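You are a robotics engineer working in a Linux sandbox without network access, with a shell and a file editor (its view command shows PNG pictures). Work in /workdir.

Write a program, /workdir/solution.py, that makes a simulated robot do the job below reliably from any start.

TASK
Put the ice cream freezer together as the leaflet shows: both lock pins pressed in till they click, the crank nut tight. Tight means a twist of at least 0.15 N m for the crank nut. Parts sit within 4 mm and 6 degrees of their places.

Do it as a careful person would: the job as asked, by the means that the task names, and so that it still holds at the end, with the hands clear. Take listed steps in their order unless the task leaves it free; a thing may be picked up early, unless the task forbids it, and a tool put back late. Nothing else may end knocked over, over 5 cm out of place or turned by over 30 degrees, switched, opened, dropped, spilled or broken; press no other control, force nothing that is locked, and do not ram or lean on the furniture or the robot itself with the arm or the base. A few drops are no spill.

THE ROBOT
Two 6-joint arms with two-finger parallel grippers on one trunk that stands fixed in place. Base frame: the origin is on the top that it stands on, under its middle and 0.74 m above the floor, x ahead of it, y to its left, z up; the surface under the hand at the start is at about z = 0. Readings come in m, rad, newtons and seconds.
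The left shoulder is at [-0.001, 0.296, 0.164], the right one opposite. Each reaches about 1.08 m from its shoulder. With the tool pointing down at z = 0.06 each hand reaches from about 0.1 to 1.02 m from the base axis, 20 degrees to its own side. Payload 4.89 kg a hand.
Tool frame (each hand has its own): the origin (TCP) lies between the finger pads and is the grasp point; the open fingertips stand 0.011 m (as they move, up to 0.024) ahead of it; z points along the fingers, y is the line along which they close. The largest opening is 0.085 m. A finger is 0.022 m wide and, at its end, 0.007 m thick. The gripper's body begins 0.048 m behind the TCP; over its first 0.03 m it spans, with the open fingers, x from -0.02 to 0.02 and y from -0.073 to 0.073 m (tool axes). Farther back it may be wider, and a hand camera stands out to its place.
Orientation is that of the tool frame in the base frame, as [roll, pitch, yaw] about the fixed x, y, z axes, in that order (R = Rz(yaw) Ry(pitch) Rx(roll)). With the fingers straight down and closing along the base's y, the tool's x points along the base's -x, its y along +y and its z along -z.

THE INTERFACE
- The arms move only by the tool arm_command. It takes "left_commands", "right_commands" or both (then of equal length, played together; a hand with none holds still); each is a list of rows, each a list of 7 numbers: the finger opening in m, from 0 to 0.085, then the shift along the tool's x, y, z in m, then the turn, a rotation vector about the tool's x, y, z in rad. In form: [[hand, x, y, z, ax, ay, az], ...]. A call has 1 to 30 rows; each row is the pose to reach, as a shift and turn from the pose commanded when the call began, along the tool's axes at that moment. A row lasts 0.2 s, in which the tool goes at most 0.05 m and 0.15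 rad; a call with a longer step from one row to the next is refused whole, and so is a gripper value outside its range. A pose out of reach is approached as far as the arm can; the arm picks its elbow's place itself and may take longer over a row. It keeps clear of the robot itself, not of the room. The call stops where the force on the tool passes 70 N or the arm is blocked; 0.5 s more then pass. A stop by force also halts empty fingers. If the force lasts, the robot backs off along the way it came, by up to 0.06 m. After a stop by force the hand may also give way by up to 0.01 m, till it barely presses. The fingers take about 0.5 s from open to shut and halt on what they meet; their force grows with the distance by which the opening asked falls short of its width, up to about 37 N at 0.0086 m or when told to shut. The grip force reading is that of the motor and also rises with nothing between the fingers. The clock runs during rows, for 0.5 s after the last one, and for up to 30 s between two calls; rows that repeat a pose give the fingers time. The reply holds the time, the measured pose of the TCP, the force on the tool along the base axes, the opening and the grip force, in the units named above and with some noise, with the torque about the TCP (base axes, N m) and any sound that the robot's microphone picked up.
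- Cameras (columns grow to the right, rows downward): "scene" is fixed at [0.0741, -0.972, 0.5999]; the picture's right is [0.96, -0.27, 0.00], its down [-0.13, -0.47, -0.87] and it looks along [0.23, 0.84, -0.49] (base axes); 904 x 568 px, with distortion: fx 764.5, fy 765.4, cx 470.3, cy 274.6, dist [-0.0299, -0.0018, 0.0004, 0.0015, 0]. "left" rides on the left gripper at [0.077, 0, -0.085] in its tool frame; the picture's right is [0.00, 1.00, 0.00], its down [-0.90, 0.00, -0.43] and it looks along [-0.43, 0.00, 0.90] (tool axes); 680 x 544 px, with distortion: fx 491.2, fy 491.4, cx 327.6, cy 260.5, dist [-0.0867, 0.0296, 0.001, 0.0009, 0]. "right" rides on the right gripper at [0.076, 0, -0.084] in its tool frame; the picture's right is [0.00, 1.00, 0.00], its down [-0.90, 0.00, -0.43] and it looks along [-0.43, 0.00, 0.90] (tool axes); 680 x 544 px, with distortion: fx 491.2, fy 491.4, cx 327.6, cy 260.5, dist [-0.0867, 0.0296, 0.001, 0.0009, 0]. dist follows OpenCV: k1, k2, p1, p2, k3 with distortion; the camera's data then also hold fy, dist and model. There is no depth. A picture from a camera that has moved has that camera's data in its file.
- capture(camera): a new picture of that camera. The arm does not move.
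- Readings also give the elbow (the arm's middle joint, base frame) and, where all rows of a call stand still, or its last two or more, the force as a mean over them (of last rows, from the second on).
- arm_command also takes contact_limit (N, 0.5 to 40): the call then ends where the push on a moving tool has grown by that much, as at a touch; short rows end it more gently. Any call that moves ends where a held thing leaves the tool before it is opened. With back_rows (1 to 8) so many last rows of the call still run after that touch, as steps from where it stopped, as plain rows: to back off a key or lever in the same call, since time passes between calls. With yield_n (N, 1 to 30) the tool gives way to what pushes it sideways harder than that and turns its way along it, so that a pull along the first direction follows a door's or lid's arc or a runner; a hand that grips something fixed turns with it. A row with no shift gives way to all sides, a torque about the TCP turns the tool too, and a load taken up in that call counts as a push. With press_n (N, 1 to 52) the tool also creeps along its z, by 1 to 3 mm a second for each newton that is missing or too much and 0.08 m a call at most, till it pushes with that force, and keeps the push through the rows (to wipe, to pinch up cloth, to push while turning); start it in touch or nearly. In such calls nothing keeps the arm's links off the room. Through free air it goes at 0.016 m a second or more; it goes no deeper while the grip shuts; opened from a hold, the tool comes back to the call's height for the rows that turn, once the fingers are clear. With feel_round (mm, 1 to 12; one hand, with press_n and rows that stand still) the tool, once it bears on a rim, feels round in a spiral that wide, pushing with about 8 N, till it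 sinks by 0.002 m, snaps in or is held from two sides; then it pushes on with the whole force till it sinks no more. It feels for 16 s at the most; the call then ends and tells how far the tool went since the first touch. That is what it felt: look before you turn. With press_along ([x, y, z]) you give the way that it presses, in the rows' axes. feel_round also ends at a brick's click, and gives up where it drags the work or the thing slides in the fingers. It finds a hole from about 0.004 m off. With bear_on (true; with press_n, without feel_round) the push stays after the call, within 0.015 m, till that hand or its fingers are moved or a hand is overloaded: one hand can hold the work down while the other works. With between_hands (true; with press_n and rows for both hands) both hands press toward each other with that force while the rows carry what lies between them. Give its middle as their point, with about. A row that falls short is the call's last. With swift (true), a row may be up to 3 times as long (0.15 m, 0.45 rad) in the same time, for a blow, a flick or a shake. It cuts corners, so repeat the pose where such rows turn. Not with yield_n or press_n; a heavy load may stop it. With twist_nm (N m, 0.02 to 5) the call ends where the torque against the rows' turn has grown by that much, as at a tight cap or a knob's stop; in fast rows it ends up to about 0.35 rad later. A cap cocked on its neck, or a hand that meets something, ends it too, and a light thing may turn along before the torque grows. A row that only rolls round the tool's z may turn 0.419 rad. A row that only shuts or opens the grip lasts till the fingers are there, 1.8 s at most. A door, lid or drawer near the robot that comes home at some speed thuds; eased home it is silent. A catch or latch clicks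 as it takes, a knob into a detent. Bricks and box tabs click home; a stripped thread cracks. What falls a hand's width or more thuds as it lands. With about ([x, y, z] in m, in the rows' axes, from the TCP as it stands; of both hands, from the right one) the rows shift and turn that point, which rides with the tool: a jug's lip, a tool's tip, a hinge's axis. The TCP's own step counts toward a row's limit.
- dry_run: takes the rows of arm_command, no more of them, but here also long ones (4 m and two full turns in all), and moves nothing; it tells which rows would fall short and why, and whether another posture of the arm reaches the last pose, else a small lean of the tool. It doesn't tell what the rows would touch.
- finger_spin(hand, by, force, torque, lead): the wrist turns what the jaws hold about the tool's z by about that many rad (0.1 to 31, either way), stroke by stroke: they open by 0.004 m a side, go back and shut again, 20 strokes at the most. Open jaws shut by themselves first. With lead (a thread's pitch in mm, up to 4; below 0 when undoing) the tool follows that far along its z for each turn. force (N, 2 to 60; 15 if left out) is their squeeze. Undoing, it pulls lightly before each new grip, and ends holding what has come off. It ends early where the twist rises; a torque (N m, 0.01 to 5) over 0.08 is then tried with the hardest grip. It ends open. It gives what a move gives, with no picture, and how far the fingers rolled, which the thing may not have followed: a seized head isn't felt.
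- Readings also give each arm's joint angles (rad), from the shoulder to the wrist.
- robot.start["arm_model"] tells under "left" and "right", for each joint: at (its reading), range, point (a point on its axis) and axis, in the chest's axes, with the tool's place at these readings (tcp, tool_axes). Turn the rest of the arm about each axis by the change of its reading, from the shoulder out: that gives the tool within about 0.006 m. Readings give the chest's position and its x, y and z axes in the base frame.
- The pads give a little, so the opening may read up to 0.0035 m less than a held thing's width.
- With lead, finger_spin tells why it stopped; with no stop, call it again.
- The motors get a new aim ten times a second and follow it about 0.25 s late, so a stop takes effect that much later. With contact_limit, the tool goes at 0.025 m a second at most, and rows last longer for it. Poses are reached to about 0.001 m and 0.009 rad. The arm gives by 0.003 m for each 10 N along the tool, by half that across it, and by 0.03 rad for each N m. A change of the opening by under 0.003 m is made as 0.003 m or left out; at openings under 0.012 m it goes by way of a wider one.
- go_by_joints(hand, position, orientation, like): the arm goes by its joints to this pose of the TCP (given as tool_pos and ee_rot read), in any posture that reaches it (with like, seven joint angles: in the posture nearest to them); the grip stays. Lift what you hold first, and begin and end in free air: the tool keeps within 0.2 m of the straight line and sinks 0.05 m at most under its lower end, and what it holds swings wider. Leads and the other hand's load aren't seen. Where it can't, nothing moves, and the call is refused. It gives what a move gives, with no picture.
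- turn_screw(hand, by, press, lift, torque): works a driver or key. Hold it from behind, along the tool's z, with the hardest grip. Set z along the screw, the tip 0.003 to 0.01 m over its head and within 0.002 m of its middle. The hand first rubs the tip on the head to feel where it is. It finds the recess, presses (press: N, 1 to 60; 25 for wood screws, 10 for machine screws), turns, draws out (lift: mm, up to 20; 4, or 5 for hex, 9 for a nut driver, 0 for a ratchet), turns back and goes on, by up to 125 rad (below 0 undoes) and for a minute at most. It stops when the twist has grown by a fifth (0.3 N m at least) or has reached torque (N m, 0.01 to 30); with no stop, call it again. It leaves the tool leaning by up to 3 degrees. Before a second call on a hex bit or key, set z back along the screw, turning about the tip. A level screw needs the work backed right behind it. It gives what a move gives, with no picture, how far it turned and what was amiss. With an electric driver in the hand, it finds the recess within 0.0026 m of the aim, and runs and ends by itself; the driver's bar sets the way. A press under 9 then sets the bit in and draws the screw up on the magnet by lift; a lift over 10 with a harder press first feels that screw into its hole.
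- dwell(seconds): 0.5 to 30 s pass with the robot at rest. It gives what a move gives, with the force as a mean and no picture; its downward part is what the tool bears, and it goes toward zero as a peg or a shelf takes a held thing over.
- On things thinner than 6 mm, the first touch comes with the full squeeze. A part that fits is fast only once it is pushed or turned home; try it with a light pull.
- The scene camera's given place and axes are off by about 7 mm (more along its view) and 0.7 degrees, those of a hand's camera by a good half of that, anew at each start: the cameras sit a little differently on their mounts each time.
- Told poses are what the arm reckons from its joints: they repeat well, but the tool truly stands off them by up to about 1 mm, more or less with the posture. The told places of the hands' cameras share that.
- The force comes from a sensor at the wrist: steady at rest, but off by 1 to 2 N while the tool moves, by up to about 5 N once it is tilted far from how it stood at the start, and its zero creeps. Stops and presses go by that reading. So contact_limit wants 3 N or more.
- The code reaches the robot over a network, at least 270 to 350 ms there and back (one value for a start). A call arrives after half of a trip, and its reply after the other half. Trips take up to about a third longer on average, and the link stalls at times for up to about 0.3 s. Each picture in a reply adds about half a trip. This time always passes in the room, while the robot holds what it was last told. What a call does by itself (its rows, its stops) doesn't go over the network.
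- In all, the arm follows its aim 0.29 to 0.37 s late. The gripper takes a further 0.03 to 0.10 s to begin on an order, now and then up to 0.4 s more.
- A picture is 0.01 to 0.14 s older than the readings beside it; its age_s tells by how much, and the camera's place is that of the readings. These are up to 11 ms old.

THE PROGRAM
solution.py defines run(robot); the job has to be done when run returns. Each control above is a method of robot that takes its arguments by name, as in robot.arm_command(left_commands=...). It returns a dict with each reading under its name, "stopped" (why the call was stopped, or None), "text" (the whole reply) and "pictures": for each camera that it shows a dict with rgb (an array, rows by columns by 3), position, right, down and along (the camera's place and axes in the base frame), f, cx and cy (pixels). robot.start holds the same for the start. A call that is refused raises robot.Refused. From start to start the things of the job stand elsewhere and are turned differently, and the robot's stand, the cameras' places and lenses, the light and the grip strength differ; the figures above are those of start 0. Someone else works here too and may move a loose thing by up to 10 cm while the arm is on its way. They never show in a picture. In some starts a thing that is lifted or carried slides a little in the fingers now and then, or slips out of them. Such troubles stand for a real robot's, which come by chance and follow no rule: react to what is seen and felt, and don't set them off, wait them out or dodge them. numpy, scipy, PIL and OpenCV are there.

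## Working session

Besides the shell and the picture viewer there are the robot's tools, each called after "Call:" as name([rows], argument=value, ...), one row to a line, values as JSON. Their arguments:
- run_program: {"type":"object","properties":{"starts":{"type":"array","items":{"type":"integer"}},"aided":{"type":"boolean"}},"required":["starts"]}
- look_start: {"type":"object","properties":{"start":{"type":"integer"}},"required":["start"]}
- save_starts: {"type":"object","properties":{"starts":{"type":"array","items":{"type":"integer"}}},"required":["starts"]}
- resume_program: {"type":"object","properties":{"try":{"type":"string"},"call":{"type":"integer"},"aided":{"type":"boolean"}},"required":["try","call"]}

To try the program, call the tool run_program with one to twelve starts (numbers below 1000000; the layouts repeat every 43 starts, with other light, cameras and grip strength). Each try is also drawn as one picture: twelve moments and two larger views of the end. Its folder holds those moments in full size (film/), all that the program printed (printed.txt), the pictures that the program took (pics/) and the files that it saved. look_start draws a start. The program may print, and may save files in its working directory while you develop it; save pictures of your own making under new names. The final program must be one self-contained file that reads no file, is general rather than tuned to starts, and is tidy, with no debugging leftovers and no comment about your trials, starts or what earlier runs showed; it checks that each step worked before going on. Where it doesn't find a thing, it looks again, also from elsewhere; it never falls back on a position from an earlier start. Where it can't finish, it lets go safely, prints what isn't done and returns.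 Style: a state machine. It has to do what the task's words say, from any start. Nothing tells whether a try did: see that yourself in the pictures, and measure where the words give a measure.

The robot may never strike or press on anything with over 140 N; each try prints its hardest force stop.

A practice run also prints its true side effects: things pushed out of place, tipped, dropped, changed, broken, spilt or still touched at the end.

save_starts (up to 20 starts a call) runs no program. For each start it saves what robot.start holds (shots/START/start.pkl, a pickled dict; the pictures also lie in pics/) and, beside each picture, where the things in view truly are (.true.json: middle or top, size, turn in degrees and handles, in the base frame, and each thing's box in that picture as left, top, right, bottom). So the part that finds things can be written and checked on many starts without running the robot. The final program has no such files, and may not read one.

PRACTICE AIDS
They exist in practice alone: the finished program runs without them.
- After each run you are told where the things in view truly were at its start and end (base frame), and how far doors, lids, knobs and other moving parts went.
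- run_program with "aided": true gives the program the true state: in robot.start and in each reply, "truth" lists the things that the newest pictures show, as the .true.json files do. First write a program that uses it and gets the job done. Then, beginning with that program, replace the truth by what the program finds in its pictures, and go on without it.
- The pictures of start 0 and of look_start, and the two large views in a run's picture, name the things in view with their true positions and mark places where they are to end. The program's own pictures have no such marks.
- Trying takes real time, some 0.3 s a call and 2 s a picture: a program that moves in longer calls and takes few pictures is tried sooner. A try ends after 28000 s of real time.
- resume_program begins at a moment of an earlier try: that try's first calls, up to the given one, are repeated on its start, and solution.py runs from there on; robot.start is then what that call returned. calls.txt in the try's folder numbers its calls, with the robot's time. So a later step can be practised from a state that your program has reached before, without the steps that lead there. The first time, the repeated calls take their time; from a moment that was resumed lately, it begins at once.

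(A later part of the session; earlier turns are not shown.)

```bash
cd /workdir && cat src/b_parts.py
```

```text
# ---------------------------------------------------------------- part models

def circle(radius, z, count, x=0, y=0):
    """Points and tangents of a level circle (mm)."""
    angles = (np.arange(count) + 0.5) * 2 * np.pi / count
    cos, sin, zero = np.cos(angles), np.sin(angles), np.zeros(count)
    points = np.stack([x + radius * cos, y + radius * sin, z + zero], 1)
    return points * MM, np.stack([-sin, cos, zero], 1)


def line(start, end, count):
    """Points and tangents of a straight edge (mm)."""
    start, end = np.array(start, float), np.array(end, float)
    shares = (np.arange(count)[:, None] + 0.5) / count
    return (start + (end - start) * shares) * MM, np.tile(unit(end - start), (count, 1))


def fourfold(start, end, count):
    """A straight edge with its mirror images in x and y."""
    signs = [np.array([x, y, 1]) for x in (1, -1) for y in (1, -1)]
    return [line(sign * start, sign * end, count) for sign in signs]


def lobes(z, count):
    """The outline of the nut's knob with its eight lobes."""
    def at(angles):
        radius = 14.4 - 0.52 * np.cos(8 * angles)
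        return np.stack([radius * np.cos(angles), radius * np.sin(angles), z + 0 * angles], 1) * MM
    angles = (np.arange(count) + 0.5) * 2 * np.pi / count
    return at(angles), unit(at(angles + 0.01) - at(angles - 0.01))


def silhouette(bar, eye, rounding=0.8 * MM):
    """Points and tangents of the outline that an unturned box with rounded edges shows to the eye."""
    middle, half = bar.pose[:3, 3], bar.half - rounding
    points, tangents = [np.empty((0, 3))], [np.empty((0, 3))]
    for axis, signs in itertools.product(range(3), itertools.product((1, -1), repeat=2)):
        outward, tangent = np.insert(signs, axis, 0), np.eye(3)[axis]
        sight = eye - middle - outward * half
        if np.delete(sight * outward, axis).prod() < 0:
            normal = unit(np.cross(tangent, sight))
            count = int(np.sqrt(half[axis] / MM) * 1.3)
            along = (2 * np.arange(count)[:, None] + 1 - count) / count * half[axis] * tangent
            points.append(middle + outward * half + np.sign(normal @ outward) * rounding * normal + along)
            tangents.append(np.tile(tangent, (count, 1)))
    return np.vstack(points), np.vstack(tangents)


def spots(*curves):
    return np.vstack([points for points, _ in curves])


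@dataclass(eq=False)
class Model:
    """What a kind of thing looks like, in its own frame with z up from its foot."""
    name: str
    solids: list
    edges: list                                  # sharp edges
    colours: dict                                # points that show each colour
    flanks: list = field(default_factory=list)   # round walls: x, r0, z0, r1, z1, count
    bars: list = field(default_factory=list)     # boxes with rounded edges
    period: float = 2 * np.pi                    # its symmetry about z; 0 if round
    rests: tuple = ((0, 0),)                     # ways to lie: lean (degrees), height (mm), perhaps a roll
    falls: tuple = ()                            # further ways to lie, after a fall
    fallen_colours: dict = None                  # for those, if the other colours do not suit

    @cached_property
    def radius(self):
        return np.linalg.norm(self.outline(UP)[0][:, :2], axis=1).max()

    @property
    def small(self):
        return self.radius < 0.03

    @staticmethod
    def resting(tilt, height, roll=0):
        return shift(z=height * MM) @ pitched(tilt * DEG) @ yawed(roll * DEG)

    def ways_to_lie(self, upset):
        return self.rests + self.falls * upset

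    def colours_in(self, rest):
        return self.fallen_colours if self.fallen_colours and rest in self.falls else self.colours

    def outline(self, eye):
        """Points and tangents of the edges, with the outlines of flanks and bars as seen from the eye."""
        curves = self.edges + [silhouette(bar, eye) for bar in self.bars]
        for x, r0, z0, r1, z1, count in self.flanks:
            dx, dy, dz = eye / MM - (x, 0, z0)
            cosine = (r0 + (r1 - r0) / (z1 - z0) * dz) / max(np.hypot(dx, dy), 1e-6)
            if abs(cosine) < 0.9:
                for angle in np.arctan2(dy, dx) + np.arccos(cosine) * np.array([1, -1]):
                    cos, sin = np.cos(angle), np.sin(angle)
                    curves.append(line((x + r0 * cos, r0 * sin, z0),
                                       (x + r1 * cos, r1 * sin, z1), count))
        return np.vstack([c[0] for c in curves]), np.vstack([c[1] for c in curves])


TUB = Model(
    'tub',
    solids=[ring(83, 0, 16), ring(86, 16, 55, 74), ring(90, 55, 100, 78), ring(93.2, 100, 134.8, 82)]
    + [part for s in (1, -1) for part in (
        box(86 * s, 113.8 * s, -21, 21, 132, 175.7), box(88 * s, 99 * s, -12, 12, 85, 132),
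        box(86 * s, 114 * s, 17, 21.7, 176, 186.4), box(86 * s, 114 * s, -21.7, -17, 176, 186.4))],
    edges=[circle(93.2, 134.8, 48), circle(83.7, 134.8, 48), circle(4.5, 175.7, 16, 100),
           circle(4.5, 175.7, 16, -100), *fourfold((113.8, 1, 175.7), (113.8, 15, 175.7), 4),
           *fourfold((86, 1, 175.7), (86, 15, 175.7), 4), *fourfold((88, 21.7, 186.4), (112, 21.7, 186.4), 6)],
    colours={'wood': spots(circle(88.5, 135, 28))[[1, 2, 3, 5, 8, 10, 11, 12, 15, 16, 17, 19, 22, 24, 25, 26]],
             'green': spots(*fourfold((90, 10, 176), (110, 10, 176), 3))},
    period=np.pi)

CAN = Model(
    'cream can',
    solids=[ring(45.9, 0, 4), ring(45.9, 4, 128, 42.7)],
    edges=[circle(45.9, 128, 48), circle(42.7, 128, 48), circle(45.7, 0.5, 32)],
    flanks=[(0, 45.9, 10, 45.9, 120, 8)],
    colours={'edged': spots(circle(44.5, 128, 24)), 'not edged': spots(circle(28, 128, 8), circle(62, 128, 8))},
    period=0, falls=((90, 46),),
    fallen_colours={'edged': spots(*(line((0, y, 0), (0, y, 128), 6) for y in (-46, 46)),
                                   *([part[4:12] for part in circle(45.5, z, 16)] for z in (0, 128))),
                    'not edged': spots(*(line((0, y, 0), (0, y, 128), 3) for y in (-75, 75)),
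                                       *(line((-33, y, 20), (-33, y, 108), 3) for y in (-31, 31)),
                                       *(line((-30, -40, z), (-30, 40, z), 3) for z in (-25, 153)))})

BLADES = [box(-41, 41, -3.3, 3.3, 0, 9.8), box(-3.3, 3.3, -40.8, 40.8, 0, 9.8),
          box(-1.9, 1.9, -27.7, 27.7, 28.3, 40.7), box(-1.9, 1.9, -27.7, 27.7, 60.4, 72.8),
          box(29, 41, -3.2, 3.2, 9, 91.5), box(-41, -29, -3.2, 3.2, 9, 91.5), box(-39.7, 39.7, -2.6, 2.6, 92.3, 99.7)]

DASHER = Model(
    'dasher',
    solids=[ring(5.9, 0, 184.6), ring(3.9, 184.6, 207.7)] + BLADES,
    edges=[circle(3, 207.7, 16), circle(5.3, 184.6, 12)],
    flanks=[(0, 5.9, 104, 5.9, 182, 14), (0, 3.9, 187, 3.9, 206, 8)],
    bars=BLADES,
    colours={'edged': spots(line((0, 0, 100), (0, 0, 205), 6), line((-40, 0, 96), (40, 0, 96), 6),
                            line((0, -28, 66), (0, 28, 66), 4), line((0, -41, 7), (0, 41, 7), 4)),
             'not edged': spots(circle(30, 190, 8), circle(68, 50, 8))},
    period=np.pi, falls=((100, 38.2, 60), (100, 38.2, -60), (100, 41, 90), (100, 41, 0)),
    fallen_colours={'edged': spots(line((0, 0, 0), (0, 0, 205), 12)),
                    'tan': spots(*(line((x, 0, 12), (x, 0, 88), 6) for x in (-35, 35))),
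                    'not tan': spots(circle(58, 50, 8), circle(35, 110, 4), circle(35, -8, 4), circle(12, 50, 8))})

LID = Model(
    'lid',
    solids=[ring(49.9, 0, 8, 47), ring(49.9, 8, 12, 6.6), ring(15.7, 12, 29.9, 6.6)],
    edges=[circle(49.9, 12, 48), circle(49.9, 0, 48), circle(15.7, 29.9, 32), circle(6.6, 29.9, 24)],
    flanks=[(0, 15.8, 13, 15.8, 29, 4)],
    colours={'blue': spots(circle(42, 12, 16), circle(11, 30, 4)), 'not blue': spots(circle(62, 12, 12))},
    period=0)

BRIDGE = Model(
    'bridge',
    solids=[box(20, 114, -16, 16, 0, 11.9), box(-114, -20, -16, 16, 0, 11.9), ring(24.9, 0, 17.4, 10.5),
            box(24, 80, -3, 3, 12, 17), box(-80, -24, -3, 3, 12, 17)],
    edges=[*fourfold((28, 15.9, 11.9), (112, 15.9, 11.9), 10), *fourfold((28, 15.9, 0), (112, 15.9, 0), 6),
           *fourfold((113.9, 1, 11.9), (113.9, 15, 11.9), 4), circle(24.9, 17.4, 32), circle(10.5, 17.4, 24),
           circle(5.2, 11.9, 16, 100), circle(5.2, 11.9, 16, -100)],
    colours={'green': spots(*fourfold((25, 10, 12), (112, 10, 12), 5), circle(19, 18, 8))},
    period=np.pi)

PIN = Model(
    'lock pin',
    solids=[ring(2.1, -25, -21), ring(4, -21, 0), ring(8.9, 0, 2.7), ring(10.9, 2.7, 15.2), ring(7, 15.2, 19.5)],
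    edges=[circle(6.4, 19.4, 20), circle(10.9, 15.2, 28), circle(10.9, 2.7, 28), circle(8.9, -0.1, 20),
           circle(2.1, -25.1, 8)],
    flanks=[(0, 10.9, 3.5, 10.9, 14.5, 6), (0, 4, -20, 4, -1, 10), (0, 10.9, 15.2, 6.4, 19.4, 3)],
    colours={'red': spots(circle(6, 5, 4), circle(6, 14, 4))},
    period=0, rests=((90, 11),), falls=((132, 18.2), (180, 19.5)))

BUSH = Model(
    'bush',
    solids=[ring(9.6, 0, 14.4, 6.4), ring(14.9, 14.4, 23, 6.4)],
    edges=[circle(14.5, 23, 36), circle(6.4, 23, 24), circle(14.9, 14.4, 36), circle(9.1, 0, 24),
           circle(7.5, 0, 24)],
    flanks=[(0, 14.9, 15, 14.9, 22, 5), (0, 9.6, 2, 9.6, 13.5, 5)],
    colours={'brass': spots(circle(10, 15, 12)), 'not brass': spots(circle(28, 15, 12))},
    period=0, rests=((0, 0), (180, 23), (69, 8.7), (90, 15)))

LEVER = box(10, 85, -7.8, 7.8, 0.3, 8.3)

CRANK = Model(
    'crank',
    solids=[ring(12.6, 0, 14.1, 4.2), LEVER, ring(11.6, 8, 45, x=75), ring(7.5, 45, 52, x=75)],
    edges=[circle(12.6, 14.1, 36), circle(12.6, 0, 24), circle(4.2, 14.1, 20), circle(7, 52, 16, 75)],
    flanks=[(0, 12.6, 1, 12.6, 13, 4), (75, 11.4, 20, 11.8, 42, 4)],
    bars=[LEVER],
    colours={'green': spots(circle(9, 12, 6), line((15, 0, 6), (55, 0, 6), 6)),
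             'not green': spots(circle(4, 45, 4, 75), circle(4, 8, 2, -22))},
    falls=((90, 12.6, 90), (90, 12.6, -90)))

NUT = Model(
    'crank nut',
    solids=[ring(8.7, 0, 12.9), ring(14.1, 12.9, 22), ring(7, 22, 24)],
    edges=[lobes(22, 64), lobes(12.9, 64), circle(8.7, 0, 20)],
    flanks=[(0, 8.7, 1, 8.7, 10, 3)],
    colours={'dark': spots(circle(8, 17, 8)), 'not dark': spots(circle(26, 17, 12))},
    period=np.pi / 4, falls=((68, 8), (90, 14.1), (180, 24)))

HOLDER = Model(
    'pin holder',
    solids=[box(-90, 90, -25, 25, 0, 30)],
    edges=[*fourfold((2, 25, 30), (88, 25, 30), 8), *fourfold((90, 2, 30), (90, 23, 30), 4),
           *fourfold((2, 25, 0), (88, 25, 0), 4), circle(5.5, 30, 16)],
    colours={'brown': spots(*fourfold((0, 19, 30), (95, 19, 30), 5))},
    period=np.pi)


def on_panel(across, up):
    """A point of the leaflet's slanted face, from its lower edge's middle (mm)."""
    return across, -97 + up * np.cos(61 * DEG), 3 + up * np.sin(61 * DEG)


LEAFLET = Model(
    'leaflet',
    solids=[box(-210, 210, 0, 306, -8, 0).placed(frame(np.array(on_panel(0, 0)) * MM, (61 * DEG, 0, 0))),
            box(-210, 210, -60, 97, 0, 4), box(-150, 150, 20, 97, 0, 150)],
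    edges=[*(line(on_panel(x, 5), on_panel(x, 300), 20) for x in (-209.5, 209.5)),
           *(line(on_panel(-195, up), on_panel(195, up), 24) for up in (1.5, 98, 186, 274)),
           *(line(on_panel(x, 102), on_panel(x, 270), 12) for x in (-100, 0, 100)),
           *(line(on_panel(x, 14), on_panel(x, 94), 6) for x in (-100, 50))],
    colours={'edged': MM * np.array([on_panel(*place) for place in (
                 (-25, 50), (125, 50), (-150, 55), (-50, 128), (50, 128), (150, 128), (-50, 220), (50, 220),
                 *((across, 6) for across in range(-180, 181, 60)))]),
             'not edged': MM * np.array([on_panel(*place) for place in (
                 (-78, 50), (27, 50), (68, 30), (185, 30), (-13, 155), (18, 155), (-13, 225), (118, 250))])})

FINGERS = Model(
    'open fingers',
    solids=[],
    edges=[edge for y in (-42.55, 42.55) for edge in (
        line((10.9, y * 1.035, 7.86), (10.9, y, 7.86), 4), line((8, y, 11.2), (-8, y, 11.2), 10),
        line((-10.9, y, 6), (-10.9, y, -23), 16))],
    colours={})
```

```bash
cd /workdir && grep -h -B1 -A4 "check_seat  pin" runs/04*/log.txt | grep -v "^\[\|^--\|in place" | cut -c1-120 | awk '/check_seat/{print prev2 " || " $0} {prev2=substr($0,1,62)}' | head -90
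```

```text
   #407 sight_freezer tub:(-0.9,1.7,-0.6) t0.0/0 y-0.6 idge:(- ||    #418 check_seat  pin:(0.2,0.5,-0.1) t0.4/3 z201.4 0.62/98
   #484 sight_freezer tub:(-0.6,0.8,-0.4) t0.0/0 y-0.7 idge:(- ||    #496 check_seat  pin:(-0.8,-0.1,1.1) t0.3/2 z201.6 0.60/92
   #254 r {'contact_limit': 6} z218.3 F[1.7, 0.6, -5.6] Tz0.12 ||    #258 check_seat  pin:(0.3,-0.2,-0.1) t0.3/0 z202.4 0.61/102
   #344 l {'contact_limit': 6} z223.4 F[1.4, 1.3, 0.2] Tz-0.11 ||    #348 check_seat  pin:(0.4,0.6,0.2) t0.1/1 z203.7 0.59/96
   #271 r {'contact_limit': 6} z219.5 F[0.9, -3.5, 2.6] Tz0.29 ||    #275 check_seat  pin:(-0.2,-0.2,-1.9) t0.2/1 z203.6 0.66/104
   #330 l {'contact_limit': 6} z222.6 F[-1.2, 3.0, -0.8] Tz-0. ||    #334 check_seat  pin:(2.6,3.7,-2.7) t0.2/7 z202.8 0.58/98
   #223 r {'contact_limit': 6} z218.3 F[2.7, 4.1, -2.0] Tz0.25 ||    #227 check_seat  pin:(0.1,-0.2,-0.7) t0.1/2 z202.8 0.63/86
   #305 r {'contact_limit': 6} z220.7 F[0.5, 0.0, 0.1] Tz0.02  ||    #309 check_seat  pin:(-0.7,0.1,-0.2) t0.1/1 z202.3 0.69/102
   #288 r {'contact_limit': 6} z227.3 F[0.7, -0.6, -0.9] Tz0.0 ||    #292 check_seat  pin:(0.3,1.0,0.4) t0.5/1 z203.9 0.62/96
   #372 r {'contact_limit': 6} z225.7 F[-0.5, 0.2, -1.2] Tz0.0 ||    #376 check_seat  pin:(0.8,-0.5,-0.2) t0.1/3 z202.3 0.53/96
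   #293 sight_freezer tub:(-0.1,-0.1,0.7) t0.0/0 y0.9 idge:(0. ||    #305 check_seat  pin:(0.3,0.4,2.0) t0.5/2 z201.5 0.68/98
   #389 r {'contact_limit': 6} z216.4 F[-0.4, -5.9, 1.2] Tz-0. ||    #393 check_seat  pin:(-1.1,-0.4,-1.3) t0.2/2 z202.2 0.52/86
   #233 r {'contact_limit': 6} z221.4 F[-1.0, 0.6, 0.5] Tz0.0  ||    #237 check_seat  pin:(-0.2,-0.4,0.5) t0.6/1 z204.0 0.66/102
   #288 l {'contact_limit': 6} z221.0 F[0.4, 1.7, -3.9] Tz0.09 ||    #292 check_seat  pin:(0.1,0.0,0.7) t0.3/1 z203.2 0.62/102
   #422 r {'contact_limit': 6} z223.4 F[-2.5, 1.3, -1.0] Tz-0. ||    #426 check_seat  pin:(-0.4,-0.4,0.3) t0.2/1 z205.8 0.63/106
   #476 r {'contact_limit': 6} z229.4 F[-0.5, 1.0, 0.4] Tz-0.0 ||    #480 check_seat  pin:(-0.2,0.0,-0.5) t0.4/0 z203.0 0.61/99
   #226 r {'contact_limit': 6} z227.1 F[0.5, 1.1, 2.6] Tz-0.17 ||    #230 check_seat  pin:(1.1,-0.1,-1.6) t0.2/2 z203.9 0.61/99
   #268 sight_freezer tub:(-0.3,0.8,0.6) t0.0/0 y-0.3 idge:(-0 ||    #280 check_seat  pin:(-0.6,-0.4,0.8) t0.2/1 z201.3 0.67/100
   #261 r {'contact_limit': 6} z225.4 F[0.5, 0.7, -1.1] Tz0.03 ||    #265 check_seat  pin:(0.0,0.7,0.4) t0.3/0 z202.9 0.63/96
   #336 sight_freezer tub:(-0.0,0.4,0.9) t0.0/0 y1.0 idge:(-0. ||    #348 check_seat  pin:(1.2,0.8,0.1) t0.2/0 z201.6 0.62/94
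   #223 l {'contact_limit': 6} z219.3 F[2.2, -1.9, 1.7] Tz-0.1 ||    #227 check_seat  pin:(0.6,-0.6,-0.3) t0.1/1 z204.2 0.74/108
   #398 r {'contact_limit': 6} z221.8 F[-1.7, -1.5, -4.1] Tz-0 ||    #402 check_seat  pin:(0.8,-0.1,0.7) t0.5/1 z204.2 0.64/102
   #225 r {'contact_limit': 6} z225.7 F[0.9, 0.6, 0.4] Tz0.09  ||    #229 check_seat  pin:(-0.1,-0.3,-0.4) t0.1/0 z203.1 0.67/96
   #275 r {'contact_limit': 6} z221.0 F[1.5, 0.1, -0.7] Tz0.13 ||    #279 check_seat  pin:(0.5,0.4,0.1) t0.1/2 z203.6 0.68/104
   #216 sight_freezer tub:(-0.1,-0.5,-0.2) t0.0/0 y0.2 idge:(0 ||    #228 check_seat  pin:(-0.3,-0.9,0.5) t0.3/1 z202.0 0.67/100
   #306 l {'contact_limit': 6} z226.5 F[0.2, 0.0, 0.9] Tz-0.03 ||    #310 check_seat  pin:(0.7,-0.5,-0.5) t0.2/1 z204.0 0.63/96
   #223 r {'contact_limit': 6} z218.3 F[0.4, 0.8, 1.2] Tz-0.06 ||    #227 check_seat  pin:(0.1,-0.4,-0.3) t0.3/1 z203.2 0.64/104
   #267 sight_freezer tub:(-1.3,0.4,-0.4) t0.0/0 y0.3 idge:(-1 ||    #279 check_seat  pin:(0.4,1.8,0.5) t0.3/8 z199.0 0.59/92
   #246 sight_freezer tub:(0.0,0.6,0.2) t0.0/0 y-0.3 idge:(0.2 ||    #258 check_seat  pin:(0.2,0.2,0.9) t0.3/1 z201.4 0.61/94
   #335 r {'contact_limit': 6} z226.5 F[-1.1, -0.7, 0.2] Tz-0. ||    #339 check_seat  pin:(0.1,0.5,0.4) t0.3/1 z203.9 0.61/96
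   #239 l {'contact_limit': 6} z220.2 F[-0.3, -1.6, -3.8] Tz0. ||    #243 check_seat  pin:(-0.1,-0.4,0.5) t0.2/2 z202.0 0.61/100
   #289 r {'contact_limit': 6} z222.0 F[3.0, 0.0, 0.7] Tz0.05  ||    #293 check_seat  pin:(0.0,0.1,0.4) t0.3/0 z205.9 0.55/108
   #372 sight_freezer tub:(0.7,0.7,-0.8) t0.0/0 y-0.2 idge:(0. ||    #384 check_seat  pin:(0.7,0.5,1.9) t0.1/4 z200.4 0.66/98
   #466 l {'contact_limit': 6} z219.9 F[-2.6, -0.6, 2.0] Tz0.2 ||    #470 check_seat  pin:(0.4,0.7,0.7) t0.2/1 z203.2 0.67/102
   #275 r {'contact_limit': 6} z227.0 F[-0.7, -1.1, 1.1] Tz-0. ||    #279 check_seat  pin:(-0.3,0.4,0.5) t0.1/1 z204.0 0.68/98
   #325 r {'contact_limit': 6} z221.9 F[-0.8, -2.6, 1.1] Tz0.0 ||    #329 check_seat  pin:(-0.4,-0.2,0.3) t0.2/1 z203.8 0.69/102
   #224 sight_freezer tub:(-0.5,0.2,-0.3) t0.0/0 y-0.1 idge:(0 ||    #236 check_seat  pin:(-0.1,1.0,0.4) t0.3/3 z200.9 0.67/100
   #319 r {'contact_limit': 6} z224.5 F[0.8, -0.8, -3.0] Tz0.0 ||    #323 check_seat  pin:(0.2,0.6,0.3) t0.3/2 z201.8 0.62/96
   #296 r {'contact_limit': 6} z223.1 F[-0.9, -1.0, 0.0] Tz0.1 ||    #300 check_seat  pin:(-0.8,-0.2,-0.1) t0.2/1 z205.4 0.69/106
   #385 r {'contact_limit': 6} z222.6 F[-1.3, -1.1, 0.8] Tz0.2 ||    #389 check_seat  pin:(0.4,0.2,0.2) t0.3/2 z205.7 0.67/106
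   #227 r {'contact_limit': 6} z217.2 F[-1.2, -1.7, -4.0] Tz0. ||    #231 check_seat  pin:(0.6,0.3,0.3) t0.0/1 z201.8 0.63/108
   #313 r {'contact_limit': 6} z225.9 F[-0.1, -2.2, 0.8] Tz0.1 ||    #317 check_seat  pin:(0.4,-0.4,-0.5) t0.2/4 z203.0 0.65/96
   #262 sight_freezer tub:(-0.6,-0.1,-0.1) t0.0/0 y0.0 idge:(- ||    #274 check_seat  pin:(0.6,-0.2,0.3) t0.5/3 z201.8 0.62/100
   #356 sight_freezer tub:(-0.2,-0.3,-0.9) t0.0/0 y0.1 idge:(- ||    #368 check_seat  pin:(0.8,-0.0,-0.2) t0.1/2 z201.3 0.60/100
   #318 r {'contact_limit': 6} z220.5 F[-2.3, -2.1, -0.7] Tz-0 ||    #322 check_seat  pin:(-0.2,-0.0,0.1) t0.7/1 z203.6 0.65/104
   #471 sight_freezer tub:(-0.1,0.3,0.6) t0.0/0 y0.2 idge:(-0. ||    #483 check_seat  pin:(0.1,0.5,-0.1) t0.5/2 z200.4 0.59/100
   #221 sight_freezer tub:(1.2,-0.2,-1.1) t0.0/0 y0.9 idge:(0. ||    #233 check_seat  pin:(0.8,0.2,0.2) t0.2/1 z200.7 0.62/94
   #303 sight_freezer tub:(0.8,-0.4,-0.2) t0.0/0 y0.7 idge:(0. ||    #315 check_seat  pin:(0.9,0.4,0.7) t0.2/0 z201.2 0.67/90
   #222 r {'contact_limit': 6} z228.3 F[-0.7, 1.7, 0.4] Tz-0.0 ||    #226 check_seat  pin:(-0.0,0.0,0.7) t0.2/2 z205.2 0.65/98
   #303 r {'contact_limit': 6} z226.4 F[-1.0, 1.4, 2.0] Tz-0.1 ||    #307 check_seat  pin:(0.5,1.0,0.1) t0.1/2 z203.6 0.62/96
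   #218 sight_freezer tub:(-0.2,-0.3,0.2) t0.0/0 y-0.8 idge:(- ||    #230 check_seat  pin:(-0.7,0.1,-0.1) t0.2/0 z201.4 0.71/91
   #308 r {'contact_limit': 6} z227.7 F[-0.6, -0.5, 0.3] Tz0.0 ||    #312 check_seat  pin:(4.9,1.4,-1.1) t0.1/15 z204.4 0.47/95
```

```bash
cd /workdir && cat src/d_motion.py; sed -n 140,390p src/g_plan.py
```

```text
# --------------------------------------------------------------------- motion

STIFFNESS = 2400    # N per m
TRAVEL_GAPS = np.array([0.02, 0.0])
JOINT_COSTS = np.array([0.5, 0.6, 0.45, 0.3, 0.25, 0.15])
CAMERA = frame((0.0768, 0, -0.0845), (0, -0.4457, 0)) @ yawed(np.pi / 2)
CAMERA_BODY = box(30, 115, -32, 32, -140, -72)


def eased(rows):
    """Shares of a way worth so many rows at full speed, starting and ending gently."""
    count = int(np.ceil(rows)) + 2
    speeds = np.minimum(np.minimum(np.arange(count) + 1, count - np.arange(count)), 3)
    return np.cumsum(speeds) / speeds.sum()


def rows_between(poses, step=0.035):
    """How many rows at full speed a way through these poses is worth."""
    shifts = np.linalg.norm(np.diff(poses[:, :3, 3], axis=0), axis=1)
    cosines = ((poses[1:, :3, :3] * poses[:-1, :3, :3]).sum((1, 2)) - 1) / 2
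    return max(shifts.max() / step, np.arccos(min(cosines.min(), 1)) / 0.11) * len(shifts)


def shortest_way(nodes, clear):
    """The shortest chain from the first posture to the second whose straight links are clear."""
    lengths = np.linalg.norm((nodes[:, None] - nodes) * JOINT_COSTS, axis=2)
    costs, checked = lengths + 0.15, set()
    for _ in range(200):
        before = dijkstra(costs, indices=0, return_predecessors=True)[1]
        if before[1] < 0:
            break
        path = [1]
        while path[0] != 0:
            path.insert(0, before[path[0]])
        for edge in zip(path, path[1:]):
            count = int(lengths[edge] / 0.01) + 2
            if edge not in checked and not clear(np.linspace(*nodes[list(edge)], count)).all():
                costs[edge] = costs[edge[::-1]] = np.inf
                break
            checked.add(edge)
        else:
            return nodes[path]
    return None


class Arm:
    """One arm: where it is, what it holds, and its ways of moving with care."""

    def __init__(self, robot, name, room):
        self.robot, self.name, self.room = robot, name, room
        self.linkage = Linkage(robot.start, name)
        self.chance = np.random.default_rng(0)
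        self.mount = CAMERA
        self.opening = OPEN
        self.held = self.hold = None
        self.read(robot.start)
        room.arms.append(self)

    @property
    def partner(self):
        return next(arm for arm in self.room.arms if arm is not self)

    def read(self, reply):
        self.tool = frame(reply[self.name + '_tool_pos'],
                          Rotation.from_euler('xyz', reply[self.name + '_ee_rot']).as_rotvec())
        self.joints = np.delete(reply[self.name + '_joint angles'], 2)
        self.width = reply[self.name + '_width']
        self.force = np.array(reply[self.name + '_ft_force'])
        self.torque = np.array(reply[self.name + '_torque'])
        if self.held:
            self.held.pose = self.tool @ self.hold

    def take(self, thing):
        self.held, self.hold = thing, inverse(self.tool) @ thing.pose

    @property
    def load(self):
        """The solids of what is held, in the tool frame."""
        return placed(self.held.model.solids, self.hold) if self.held else []

    def solids(self, joints=None, camera=True):
        """The arm and its hand as solids, as it stands or in another posture."""
        tools, links = self.linkage.chain(self.joints if joints is None else joints)
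        ends = unit(links[0, :, 1] - links[0, :, 0]) * LINK_RADII[:, None] * 0.9
        rods = [rod(start - end_cap, end + end_cap, radius)
                for (start, end), end_cap, radius in zip(links[0], ends, LINK_RADII)]
        return rods + placed(hand_solids(self.width) + [CAMERA_BODY] * camera,
                             self.tool if joints is None else tools[0])

    def clearances(self, joints, width, load=(), without=(), partner=None):
        """For postures, the least gaps (n, 2): to the room, and to spare from the robot itself.

        The load lists solids that ride with the tool; partner is the other arm's posture.
        """
        result = np.full((len(joints), 2), -1.0)
        valid = ~np.isnan(joints).any(1)
        if not valid.any():
            return result
        tools, links = self.linkage.chain(joints[valid])
        balls = np.vstack([hand_balls(width)] + [
            np.pad(solid.skin(0.014), ((0, 0), (0, 1))) for solid in load])
        hand = balls[:, :3] @ tools[:, :3, :3].transpose(0, 2, 1) + tools[:, None, :3, 3]
        spine = np.concatenate([
            np.linspace(links[:, link, 0], links[:, link, 1], count, axis=1)
            for link, count in enumerate(LINK_POINTS)], 1)
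        points = np.concatenate([hand, spine], 1)
        radii = np.r_[balls[:, 3], np.repeat(LINK_RADII, LINK_POINTS) + 0.008]
        table = points[..., 2] + np.clip(5 * points[..., 2], 0, 0.008) * (radii == 0)
        room = np.minimum(gaps(self.room.obstacles(without), points), table) - radii
        own = link_gaps(hand, links[:, :3], LINK_RADII[:3]) - balls[:, 3] - 0.04
        other = self.partner.solids(partner)
        others = np.minimum(gaps(Room.POLE + other[4:], points) - 0.015, gaps(other[:4], points) - 0.033) - radii
        result[valid] = np.stack([room.min(1), np.minimum(own.min(1), others.min(1))], 1)
        return result

    def present_clearances(self, joints):
        return self.clearances(joints, self.width, self.load, [self.held])

    def detours(self, ends):
        """Postures worth passing through on the way between two others."""
        tools = self.linkage.chain(ends)[0]
        outward = unit((tools[:, :3, 3] - self.linkage.shoulder) * (1, 1, 0))
        lifted = self.linkage.solve([frame(way * out + UP * rise) @ tool for tool, way in zip(tools, outward)
                                     for out in (0, 0.08) for rise in (0.06, 0.14, 0.24, 0.34)])
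        shares = self.chance.random((50, 1))
        mixed = ends[0] + (ends[1] - ends[0]) * shares
        dip = (mixed[:, 1] + mixed[:, 2] - mixed[:, 3]) * self.chance.random(50)
        mixed[:, 0] += self.chance.normal(0, 0.3, 50)
        mixed[:, 1] = self.chance.uniform(-0.6, 0.5, 50)
        mixed[:, 2] = self.chance.uniform(1.25, 1.95, 50) - mixed[:, 1]
        mixed[:, 3] = mixed[:, 1] + mixed[:, 2] - dip
        limits = self.linkage.limits
        return np.vstack([lifted[~np.isnan(lifted).any(1)], np.clip(mixed, limits[:, 0], limits[:, 1])])

    def route(self, goal):
        """Postures from here to a goal posture that are joined by clear, straight joint moves.

        Near its ends the way may be as tight as they are; it has to widen from there.
        """
        ends = np.array([self.joints, goal])
        places = self.linkage.chain(ends)[0][:, :3, 3]
        at_ends = self.present_clearances(ends) - 3 * MM
        if at_ends[1, 0] < -4 * MM:
            raise NoWay(f'the {self.name} arm has no room at its goal')
        for widening, enough in ((0.1, TRAVEL_GAPS), (0.02, (0.01, -0.01)), (0, (0.005, -0.02))):
            def clear(joints):
                away = np.linalg.norm(self.linkage.chain(joints)[0][:, None, :3, 3] - places, axis=2)
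                needed = np.minimum((at_ends + widening * away[..., None]).min(1), enough)
                return (self.present_clearances(joints) >= needed).all(1)
            nodes = self.detours(ends)
            way = shortest_way(np.vstack([ends, nodes[clear(nodes)]]), clear)
            if way is not None:
                return way
        raise NoWay(f'the {self.name} arm finds no clear way')

    def rows(self, poses):
        steps = inverse(self.tool) @ poses
        return [[self.opening, *step[:3, 3].tolist(), *turn_of(step).tolist()] for step in steps]

    def command(self, rows, **options):
        """Play rows; the reply updates both arms."""
        reply = self.robot.arm_command(**{self.name + '_commands': rows}, **options)
        for arm in self.room.arms:
            arm.read(reply)
        if self.held and 'left the tool' in (reply['stopped'] or ''):
            name, self.held = self.held.model.name, None
            raise Lost(f'the {name} slipped out of the fingers')
        return reply

    def follow(self, poses, **options):
        """Go through poses, a row each, if they are within reach."""
        rows = self.rows(poses)
        if 'every row is in reach' not in self.robot.dry_run(**{self.name + '_commands': rows})['text']:
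            raise NoWay(f'the {self.name} arm would fall short')
        reply = self.command(rows, **options)
        if reply['stopped'] and not options:
            raise Trouble(f'the {self.name} arm was stopped: {reply["stopped"]}')
        return reply

    def travel(self, goal):
        """Go to a tool pose or a posture, round everything that is in the way."""
        joints = goal if goal.ndim == 1 else self.linkage.solve(goal)[0]
        if np.isnan(joints).any():
            raise NoWay(f'the {self.name} arm cannot reach its goal')
        if np.abs(joints - self.joints).max() < 0.02:
            return
        for node in self.route(joints)[1:]:
            rows = rows_between(self.linkage.chain(np.linspace(self.joints, node, 12))[0])
            pieces = int(rows // 24) + 1
            for end in np.linspace(self.joints, node, pieces + 1)[1:]:
                postures = self.joints + (end - self.joints) * eased(rows / pieces)[:, None]
                self.follow(self.linkage.chain(postures)[0])

    def slide(self, goal, step=0.02, **options):
        """Go straight to a tool pose; tells whether a touch stopped it on the way."""
        rows = rows_between(np.array([self.tool, goal]), step)
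        shares = eased(min(rows, 27))
        return bool(self.follow(np.array([blend(self.tool, goal, s) for s in shares]), **options)['stopped'])

    def settle(self, goal, tolerance=0.35 * MM):
        """Go straight to a tool pose and make up for what is missed."""
        if rows_between(np.array([self.tool, goal]), 0.02) > 0.15:
            self.slide(goal)
        for _ in range(2):
            if np.linalg.norm((goal - self.tool)[:3, 3]) > tolerance:
                self.command(self.rows([goal] * 2))

    def grip(self, opening):
        """Open or shut the fingers and wait till they are there."""
        self.opening = float(opening)
        self.command([[self.opening] + [0] * 6] * 2)

    def roll(self, angle, back=0.0, **options):
        """Turn the tool about its own axis, after drawing it back a little."""
        turns = np.linspace(0, angle, int(abs(angle) / 0.35) + 2)
        self.command([[self.opening, 0, 0, -back, 0, 0, turn] for turn in turns], **options)

    def relax(self):
        """Give way till the hand no longer bears down on anything."""
        for _ in range(3):
            if self.force[2] > 4:
                self.command(self.rows([shift(z=(self.force[2] - 1) / STIFFNESS) @ self.tool] * 2))

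    def back_off(self, distance):
        """Draw the hand back along its fingers."""
        self.slide(self.tool @ shift(z=-distance))

    def parks(self):
        """Postures in which the arm stands drawn in and high, the handiest first."""
        postures = np.array([[pan, -0.45, 1.6, 1.15, np.pi / 2, pan / 2]
                             for pan in (-0.4, -0.15, 0.05, -1.0, -1.5, 0.5)])
        room = self.present_clearances(postures)[:, 0]
        return postures[room >= min(TRAVEL_GAPS[0], room.max())]

    def park(self):
        self.travel(self.parks()[0])

    def look(self):
        return View(self.robot.capture(camera=self.name)['pictures'][self.name], self)


def approach(tool, distance=HOVER):
    """The poses on the way in along the fingers."""
    return [tool @ shift(z=-distance * share) for share in (1, 0.65, 0.35, 0.15, 0)]


def spun(targets, thing, tool):
    """Targets on the table, with a round thing spun such that the hand need not lean sideways."""
    if thing.model.period >= np.pi:
        return targets
    poses, costs = targets
    grasp = inverse(thing.pose) @ tool
    spin = -np.arctan2(grasp[1, 2], grasp[0, 2])
    return np.vstack([poses @ yawed(spin), poses @ yawed(spin + np.pi)]), np.tile(costs, 2)


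def delivery(arm, park, thing, tool, opening, targets, step, margin=1.5 * MM):
    """The cheapest target to let a thing go at, if it is gripped by this tool pose; with the cost."""
    poses, costs = targets
    ends = poses @ inverse(thing.pose) @ tool
    slants = np.arccos(np.clip(-ends[:, 2, 2], -1, 1))
    rise = (step.clear - step.seat) * MM + 0.02 if step else HOVER
    turns = np.arange(0, 230 if step and step.model is NUT else 1, 45) * DEG
    costs = np.where(slants < (STEEPEST if len(turns) == 1 else 5 * DEG), costs + 0.9 * slants ** 2, np.inf)
    tried = np.flatnonzero(np.isfinite(costs))
    if len(tried):
        paths = [[frame(UP * rise * share) @ end for share in (1, 0.6, 0.3)] + approach(end, 0.05)
                 + [end @ yawed(turn) for turn in turns[1:]] for end in ends[tried]]
        costs[tried] += risks(arm, paths, opening, park, [thing], margin)
    return poses[costs.argmin()], costs.min()


def allowed(arm, tool, banned):
    """Whether a tool pose is unlike the banned ones: arms with postures, in which a NaN stands for any angle."""
    return all((np.abs(arm.linkage.solve(tool) - posture) > 0.12).any() for other, posture in banned if other is arm)


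def plan_move(room, thing, targets, step, rank, banned):
    """The best way to bring a thing to one of some targets (poses and costs), or None.

    The idle arm takes its park of this rank; banned lists the grasps that have failed.
    """
    parks = {arm: arm.partner.parks() for arm in room.arms}
    ways = [*grasps(thing), *(rough_grasps(thing) if thing.lying and step is None else [])]
    options = [(cost + np.linalg.norm(thing.position - arm.linkage.shoulder), arm, *way)
               for cost, *way in ways for arm in room.arms if len(parks[arm]) > rank]
    best, least = None, np.inf
    for cost, arm, grip, opening, tools in sorted(options, key=lambda option: option[0]):
        if cost > least - 0.3:
            break
        park = parks[arm][rank]
        tools = tools[(tools[:, :3, 2] @ thing.pose[:3, 2] < -np.cos(STEEPEST)) | (step is None)]
        tools = [tool for tool in tools if allowed(arm, tool, banned)]
        if not tools:
            continue
        paths = [approach(tool) + [frame(UP * HOVER * share) @ tool for share in (0.3, 0.6, 1)] for tool in tools]
        totals = cost + risks(arm, paths, opening, park, [thing])
        for total, tool in sorted(zip(totals, tools), key=lambda entry: entry[0])[:12 if thing.model.period else 2]:
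            if total < least - 0.2:
                goals = targets if step else spun(targets, thing, tool)
                target, more = delivery(arm, park, thing, tool, opening, goals, step)
                if total + more < least:
                    least = total + more
                    best = Plan(least, arm, park, thing, grip, tool, opening, target, step)
    return best


def awkwardness(room, thing, poses):
    """What it would cost to come at the top end of a thing that lies in each of some poses."""
    things = [Thing(thing.model, pose) for pose in poses]
    paths = [approach(hand_at(LYING_GRIPS[thing.model].ends(there)[1] + 0.02 * UP, there.bearing, 45 * DEG))[::2]
             for there in things]
    return np.min([risks(arm, paths, 0.04, arm.partner.parks()[0], [thing]) for arm in room.arms], 0).clip(0, 4)


def free_places(room, thing, rest=None):
    """Poses, with costs, in which a thing could be set down where it is easy to take again.

    Unless a way to lie is given, it is the one nearest to the thing's present pose.
    """
    resting = thing.model.resting(*(rest or thing.rest))
    footprint = Thing(thing.model, resting).skin() * (1, 1, 0)
    middle = (footprint.min(0) + footprint.max(0)) / 2
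    radius = np.linalg.norm(footprint - middle, axis=1).max()
    places = np.array([(x, y, 0.01) for x in np.arange(0.22, 0.6, 0.03) for y in np.arange(-0.46, 0.47, 0.03)])
    solids = room.obstacles([thing]) + Room.POLE
    spare = gaps(solids, places, 0.3) - radius
    headroom = gaps(solids, places + 0.13 * UP, 0.3) - radius
    reach = np.min([np.linalg.norm((places - arm.linkage.shoulder)[:, :2], axis=1) for arm in room.arms], 0)
    costs = (2 * ramp(spare, 0.07, 0.02) + ramp(headroom, 0.11, 0.04) + 2 * ramp(reach, 0.36, 0.25)
             + np.linalg.norm(places - thing.position, axis=1))
    best = []
    for index in np.argsort(costs):
        if spare[index] > 0.02 and len(best) < 6 and all(
                np.linalg.norm(places[index] - places[other]) > 0.07 for other in best):
            best.append(index)
    poses = [shift(*places[index, :2]) @ yawed(turn * DEG) @ frame(-middle) @ resting
             for index in best for turn in range(0, 360, 30)]
    costs = np.repeat(costs[best], 12)
    if poses and Thing(thing.model, resting).lying:
        costs += awkwardness(room, thing, poses)
    return np.reshape(poses, (-1, 4, 4)), costs


def plan_onward(room, thing, targets, step, rank, banned):
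    """The best way to fit a thing or, if it has fallen, to set it up first; or None."""
    if thing.fallen:
        targets, step = free_places(room, thing, thing.model.rests[0]), None
    return plan_move(room, thing, targets, step, rank, banned)


def rolling_tracks(room, can):
    """The clear ways to roll a lying can and then turn it on the spot, each a list of motions."""
    middle, sideways = mapped(can.pose, 64 * MM * UP), unit(np.cross(UP, can.pose[:3, 2]))
    solids, skin = room.obstacles([can]) + Room.POLE, mapped(can.pose, CAN.solids[1].skin(0.012))
    least = min(gaps(solids, skin).min() - 2 * MM, 6 * MM)

    def clear(motion):
        x, y, _ = mapped(motion, middle)
        return gaps(solids, mapped(motion, skin), 0.02).min() > least and x > min(middle[0], 0.2) - 0.01 \
            and abs(y) < max(abs(middle[1]), 0.45) + 0.01
    for way, spin in itertools.product((1, -1), repeat=2):
        rolled = list(itertools.takewhile(clear, (frame(sideways * way * far) for far in np.arange(0, 0.3, 0.015))))
        for count in range(1, len(rolled) + 1, 2):
            turns = (rolled[count - 1] @ frame(middle, UP * spin * angle * DEG) @ frame(-middle)
                     for angle in range(6, 181, 6))
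            turned = list(itertools.takewhile(clear, turns))
            for more in range(0, len(turned) + 1, 3):
                yield rolled[:count] + turned[:more]


def plan_roll(room, can, rank, banned):
    """The best way to roll a lying can, which is too thick to grip, till its mouth can be got at; or None."""
    now, tracks = can.pose, [track for track in rolling_tracks(room, can) if len(track) > 1]
    if not tracks:
        return None
    poses = np.array([track[-1] @ now for track in tracks])
    spare = gaps(room.obstacles([can]), poses[:, :3, 3] + 64 * MM * poses[:, :3, 2], 0.2)
    costs = awkwardness(room, can, poses) + 0.02 * np.array([len(track) for track in tracks]) - 5 * spare
    places = mapped(now, np.outer((64, 44, 84, 24, 104), UP) * MM) + UP * (18 * MM + fingertip(OPEN))
    cages = [hand_at(place, can.bearing + turn) for place in places for turn in (0, np.pi)]
    plans = []
    for index in np.argsort(costs)[:40]:
        track, options = tracks[index], []
        paths = [approach(cage) + [motion @ cage for motion in track] + approach(track[-1] @ cage)[::-1]
                 for cage in cages]
        for arm in (arm for arm in room.arms if len(arm.partner.parks()) > rank):
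            park = arm.partner.parks()[rank]
            totals = risks(arm, paths, OPEN, park, [can]) + 0.1 * np.arange(len(cages))
            options += [Plan(total + costs[index] + 4, arm, park, can, LYING_GRIPS[CAN], cage, OPEN, None, None, track)
                        for total, cage in zip(totals, cages) if np.isfinite(total) and allowed(arm, cage, banned)]
        if options:
            plans.append(min(options, key=lambda plan: plan.cost))
            can.pose = poses[index]
            sequel = plan_onward(room, can, None, None, rank, [])
            can.pose = now
            plans[-1].cost += sequel.cost if sequel else 10
            if len(plans) == 8 or sequel and sequel.cost < 3:
                break
    return min(plans, key=lambda plan: plan.cost, default=None)


def plan_regrasp(room, thing, targets, step, rank, banned):
    """The best way to set a thing down such that it can be taken onward from there, or None."""
    if thing.model is CAN and thing.lying:
        return plan_roll(room, thing, rank, banned)
    now, plans = thing.pose, []
    for rest in sorted(thing.model.falls if thing.fallen else thing.model.rests):
        poses, costs = free_places(room, thing, rest)
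        for _ in range(6 if len(poses) else 0):
            plan = plan_move(room, thing, (poses, costs), None, rank, banned)
            if plan is None:
                break
            thing.pose = plan.target
            sequel = plan_onward(room, thing, targets, step, rank, [])
            thing.pose = now
            plan.cost += sequel.cost if sequel else 10 + rest[0] / 20
            plans.append(plan)
            if sequel and sequel.cost < 3:
                return min(plans, key=lambda plan: plan.cost)
            costs[np.abs(poses - plan.target)[:, :, 2:].max((1, 2)) < 0.05] = np.inf
    return min(plans, key=lambda plan: plan.cost, default=None)


def bracing(room, crank):
    """How one hand can hold a crank's knob between its open fingers while the other turns the nut.

    Gives the cost, the holding arm, its tool pose, and the other tool's pose at the start of a stroke.
    """
    forks = [crank.pose @ shift(0.075, 0, 0.035) @ hand_at((0, 0, 0), np.pi + turn * DEG, tilt * DEG)
             @ shift(z=-0.012) for turn in (0, -25, 25) for tilt in (-52, -60, -45)]
    starts = [hand_at((*crank.position[:2], REGRIP), turn * DEG) for turn in range(0, 360, 15)]
    strokes = [[start @ shift(z=-0.06)] + [start @ yawed(turn) for turn in np.linspace(0, STROKE, 5)]
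               for start in starts]
    best = np.inf, None, None, None
    for arm in room.arms:
        costs = risks(arm, [approach(fork) for fork in forks], FORK, arm.partner.parks()[0], [crank])
        costs += 0.05 * np.arange(len(forks))
        for index in np.argsort(costs)[:3]:
            if costs[index] < best[0] - 0.5:
                posture = arm.linkage.solve(forks[index])[0]
                totals = costs[index] + risks(arm.partner, strokes, LOOSE, posture, room.all_of(NUT) + [crank])
                if totals.min() < best[0]:
                    best = totals.min(), arm, forks[index], starts[totals.argmin()]
    return best


def viewpoints(arm, target, distance, turn, aim):
    """Postures from which the camera sees a point from above, the straightest first.

    The hand heads about as turn says; the point appears by the angle aim above the picture's middle.
    """
    options = [(slant, way, yaw) for slant in (0, 12, 24, 36) for way in range(0, 360 if slant else 1, 45)
               for yaw in range(-180, 180, 30)]
    options.sort(key=lambda option: option[0] + 0.25 * abs(option[2]))
    eyes = np.array([frame(target) @ yawed(way * DEG) @ pitched(slant * DEG) @ shift(z=distance)
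                     @ yawed(turn + (yaw - way) * DEG) @ pitched(np.pi - aim) @ yawed(np.pi / 2)
                     for slant, way, yaw in options])
    for some in np.array_split(eyes, 8):
        postures = arm.linkage.solve(some @ inverse(CAMERA))
        clear = (arm.present_clearances(postures) >= TRAVEL_GAPS).all(1)
        for eye, posture in zip(some[clear], postures[clear]):
            robot = arm.solids(posture, camera=False) + arm.partner.solids() + Room.POLE
            if not hidden(robot, eye[:3, 3], np.array([target]))[0]:
                yield posture


def lookout(arm, target, distance, turn, things=(), aim=0.0):
    """Of the first few viewpoints, the one that shows the most of some things past what is held."""
    def worth(entry):
        rank, posture = entry
        tool = arm.linkage.chain(posture)[0][0]
        eye = tool @ CAMERA
        solids = arm.solids(posture, camera=False) + placed(arm.load, tool) + arm.room.solids([arm.held])
        total = 0
        for thing in things:
            points = thing.outline(eye[:3, 3])[0]
            local = mapped(inverse(eye), points)
            inside = (np.abs(local[:, :2]) < local[:, 2:] * (0.62, 0.5)).all(1)
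            total += np.log(5 + (inside & ~hidden(solids, eye[:3, 3], points)).sum())
        return total - 0.03 * rank
    postures = viewpoints(arm, target, distance, turn, 17 * DEG if arm.held else aim)
    options = list(enumerate(itertools.islice(postures, 12 if things else 1)))
    if not options:
        raise NoWay(f'the {arm.name} camera has no view of a place')
    return max(options, key=worth)[1]
```

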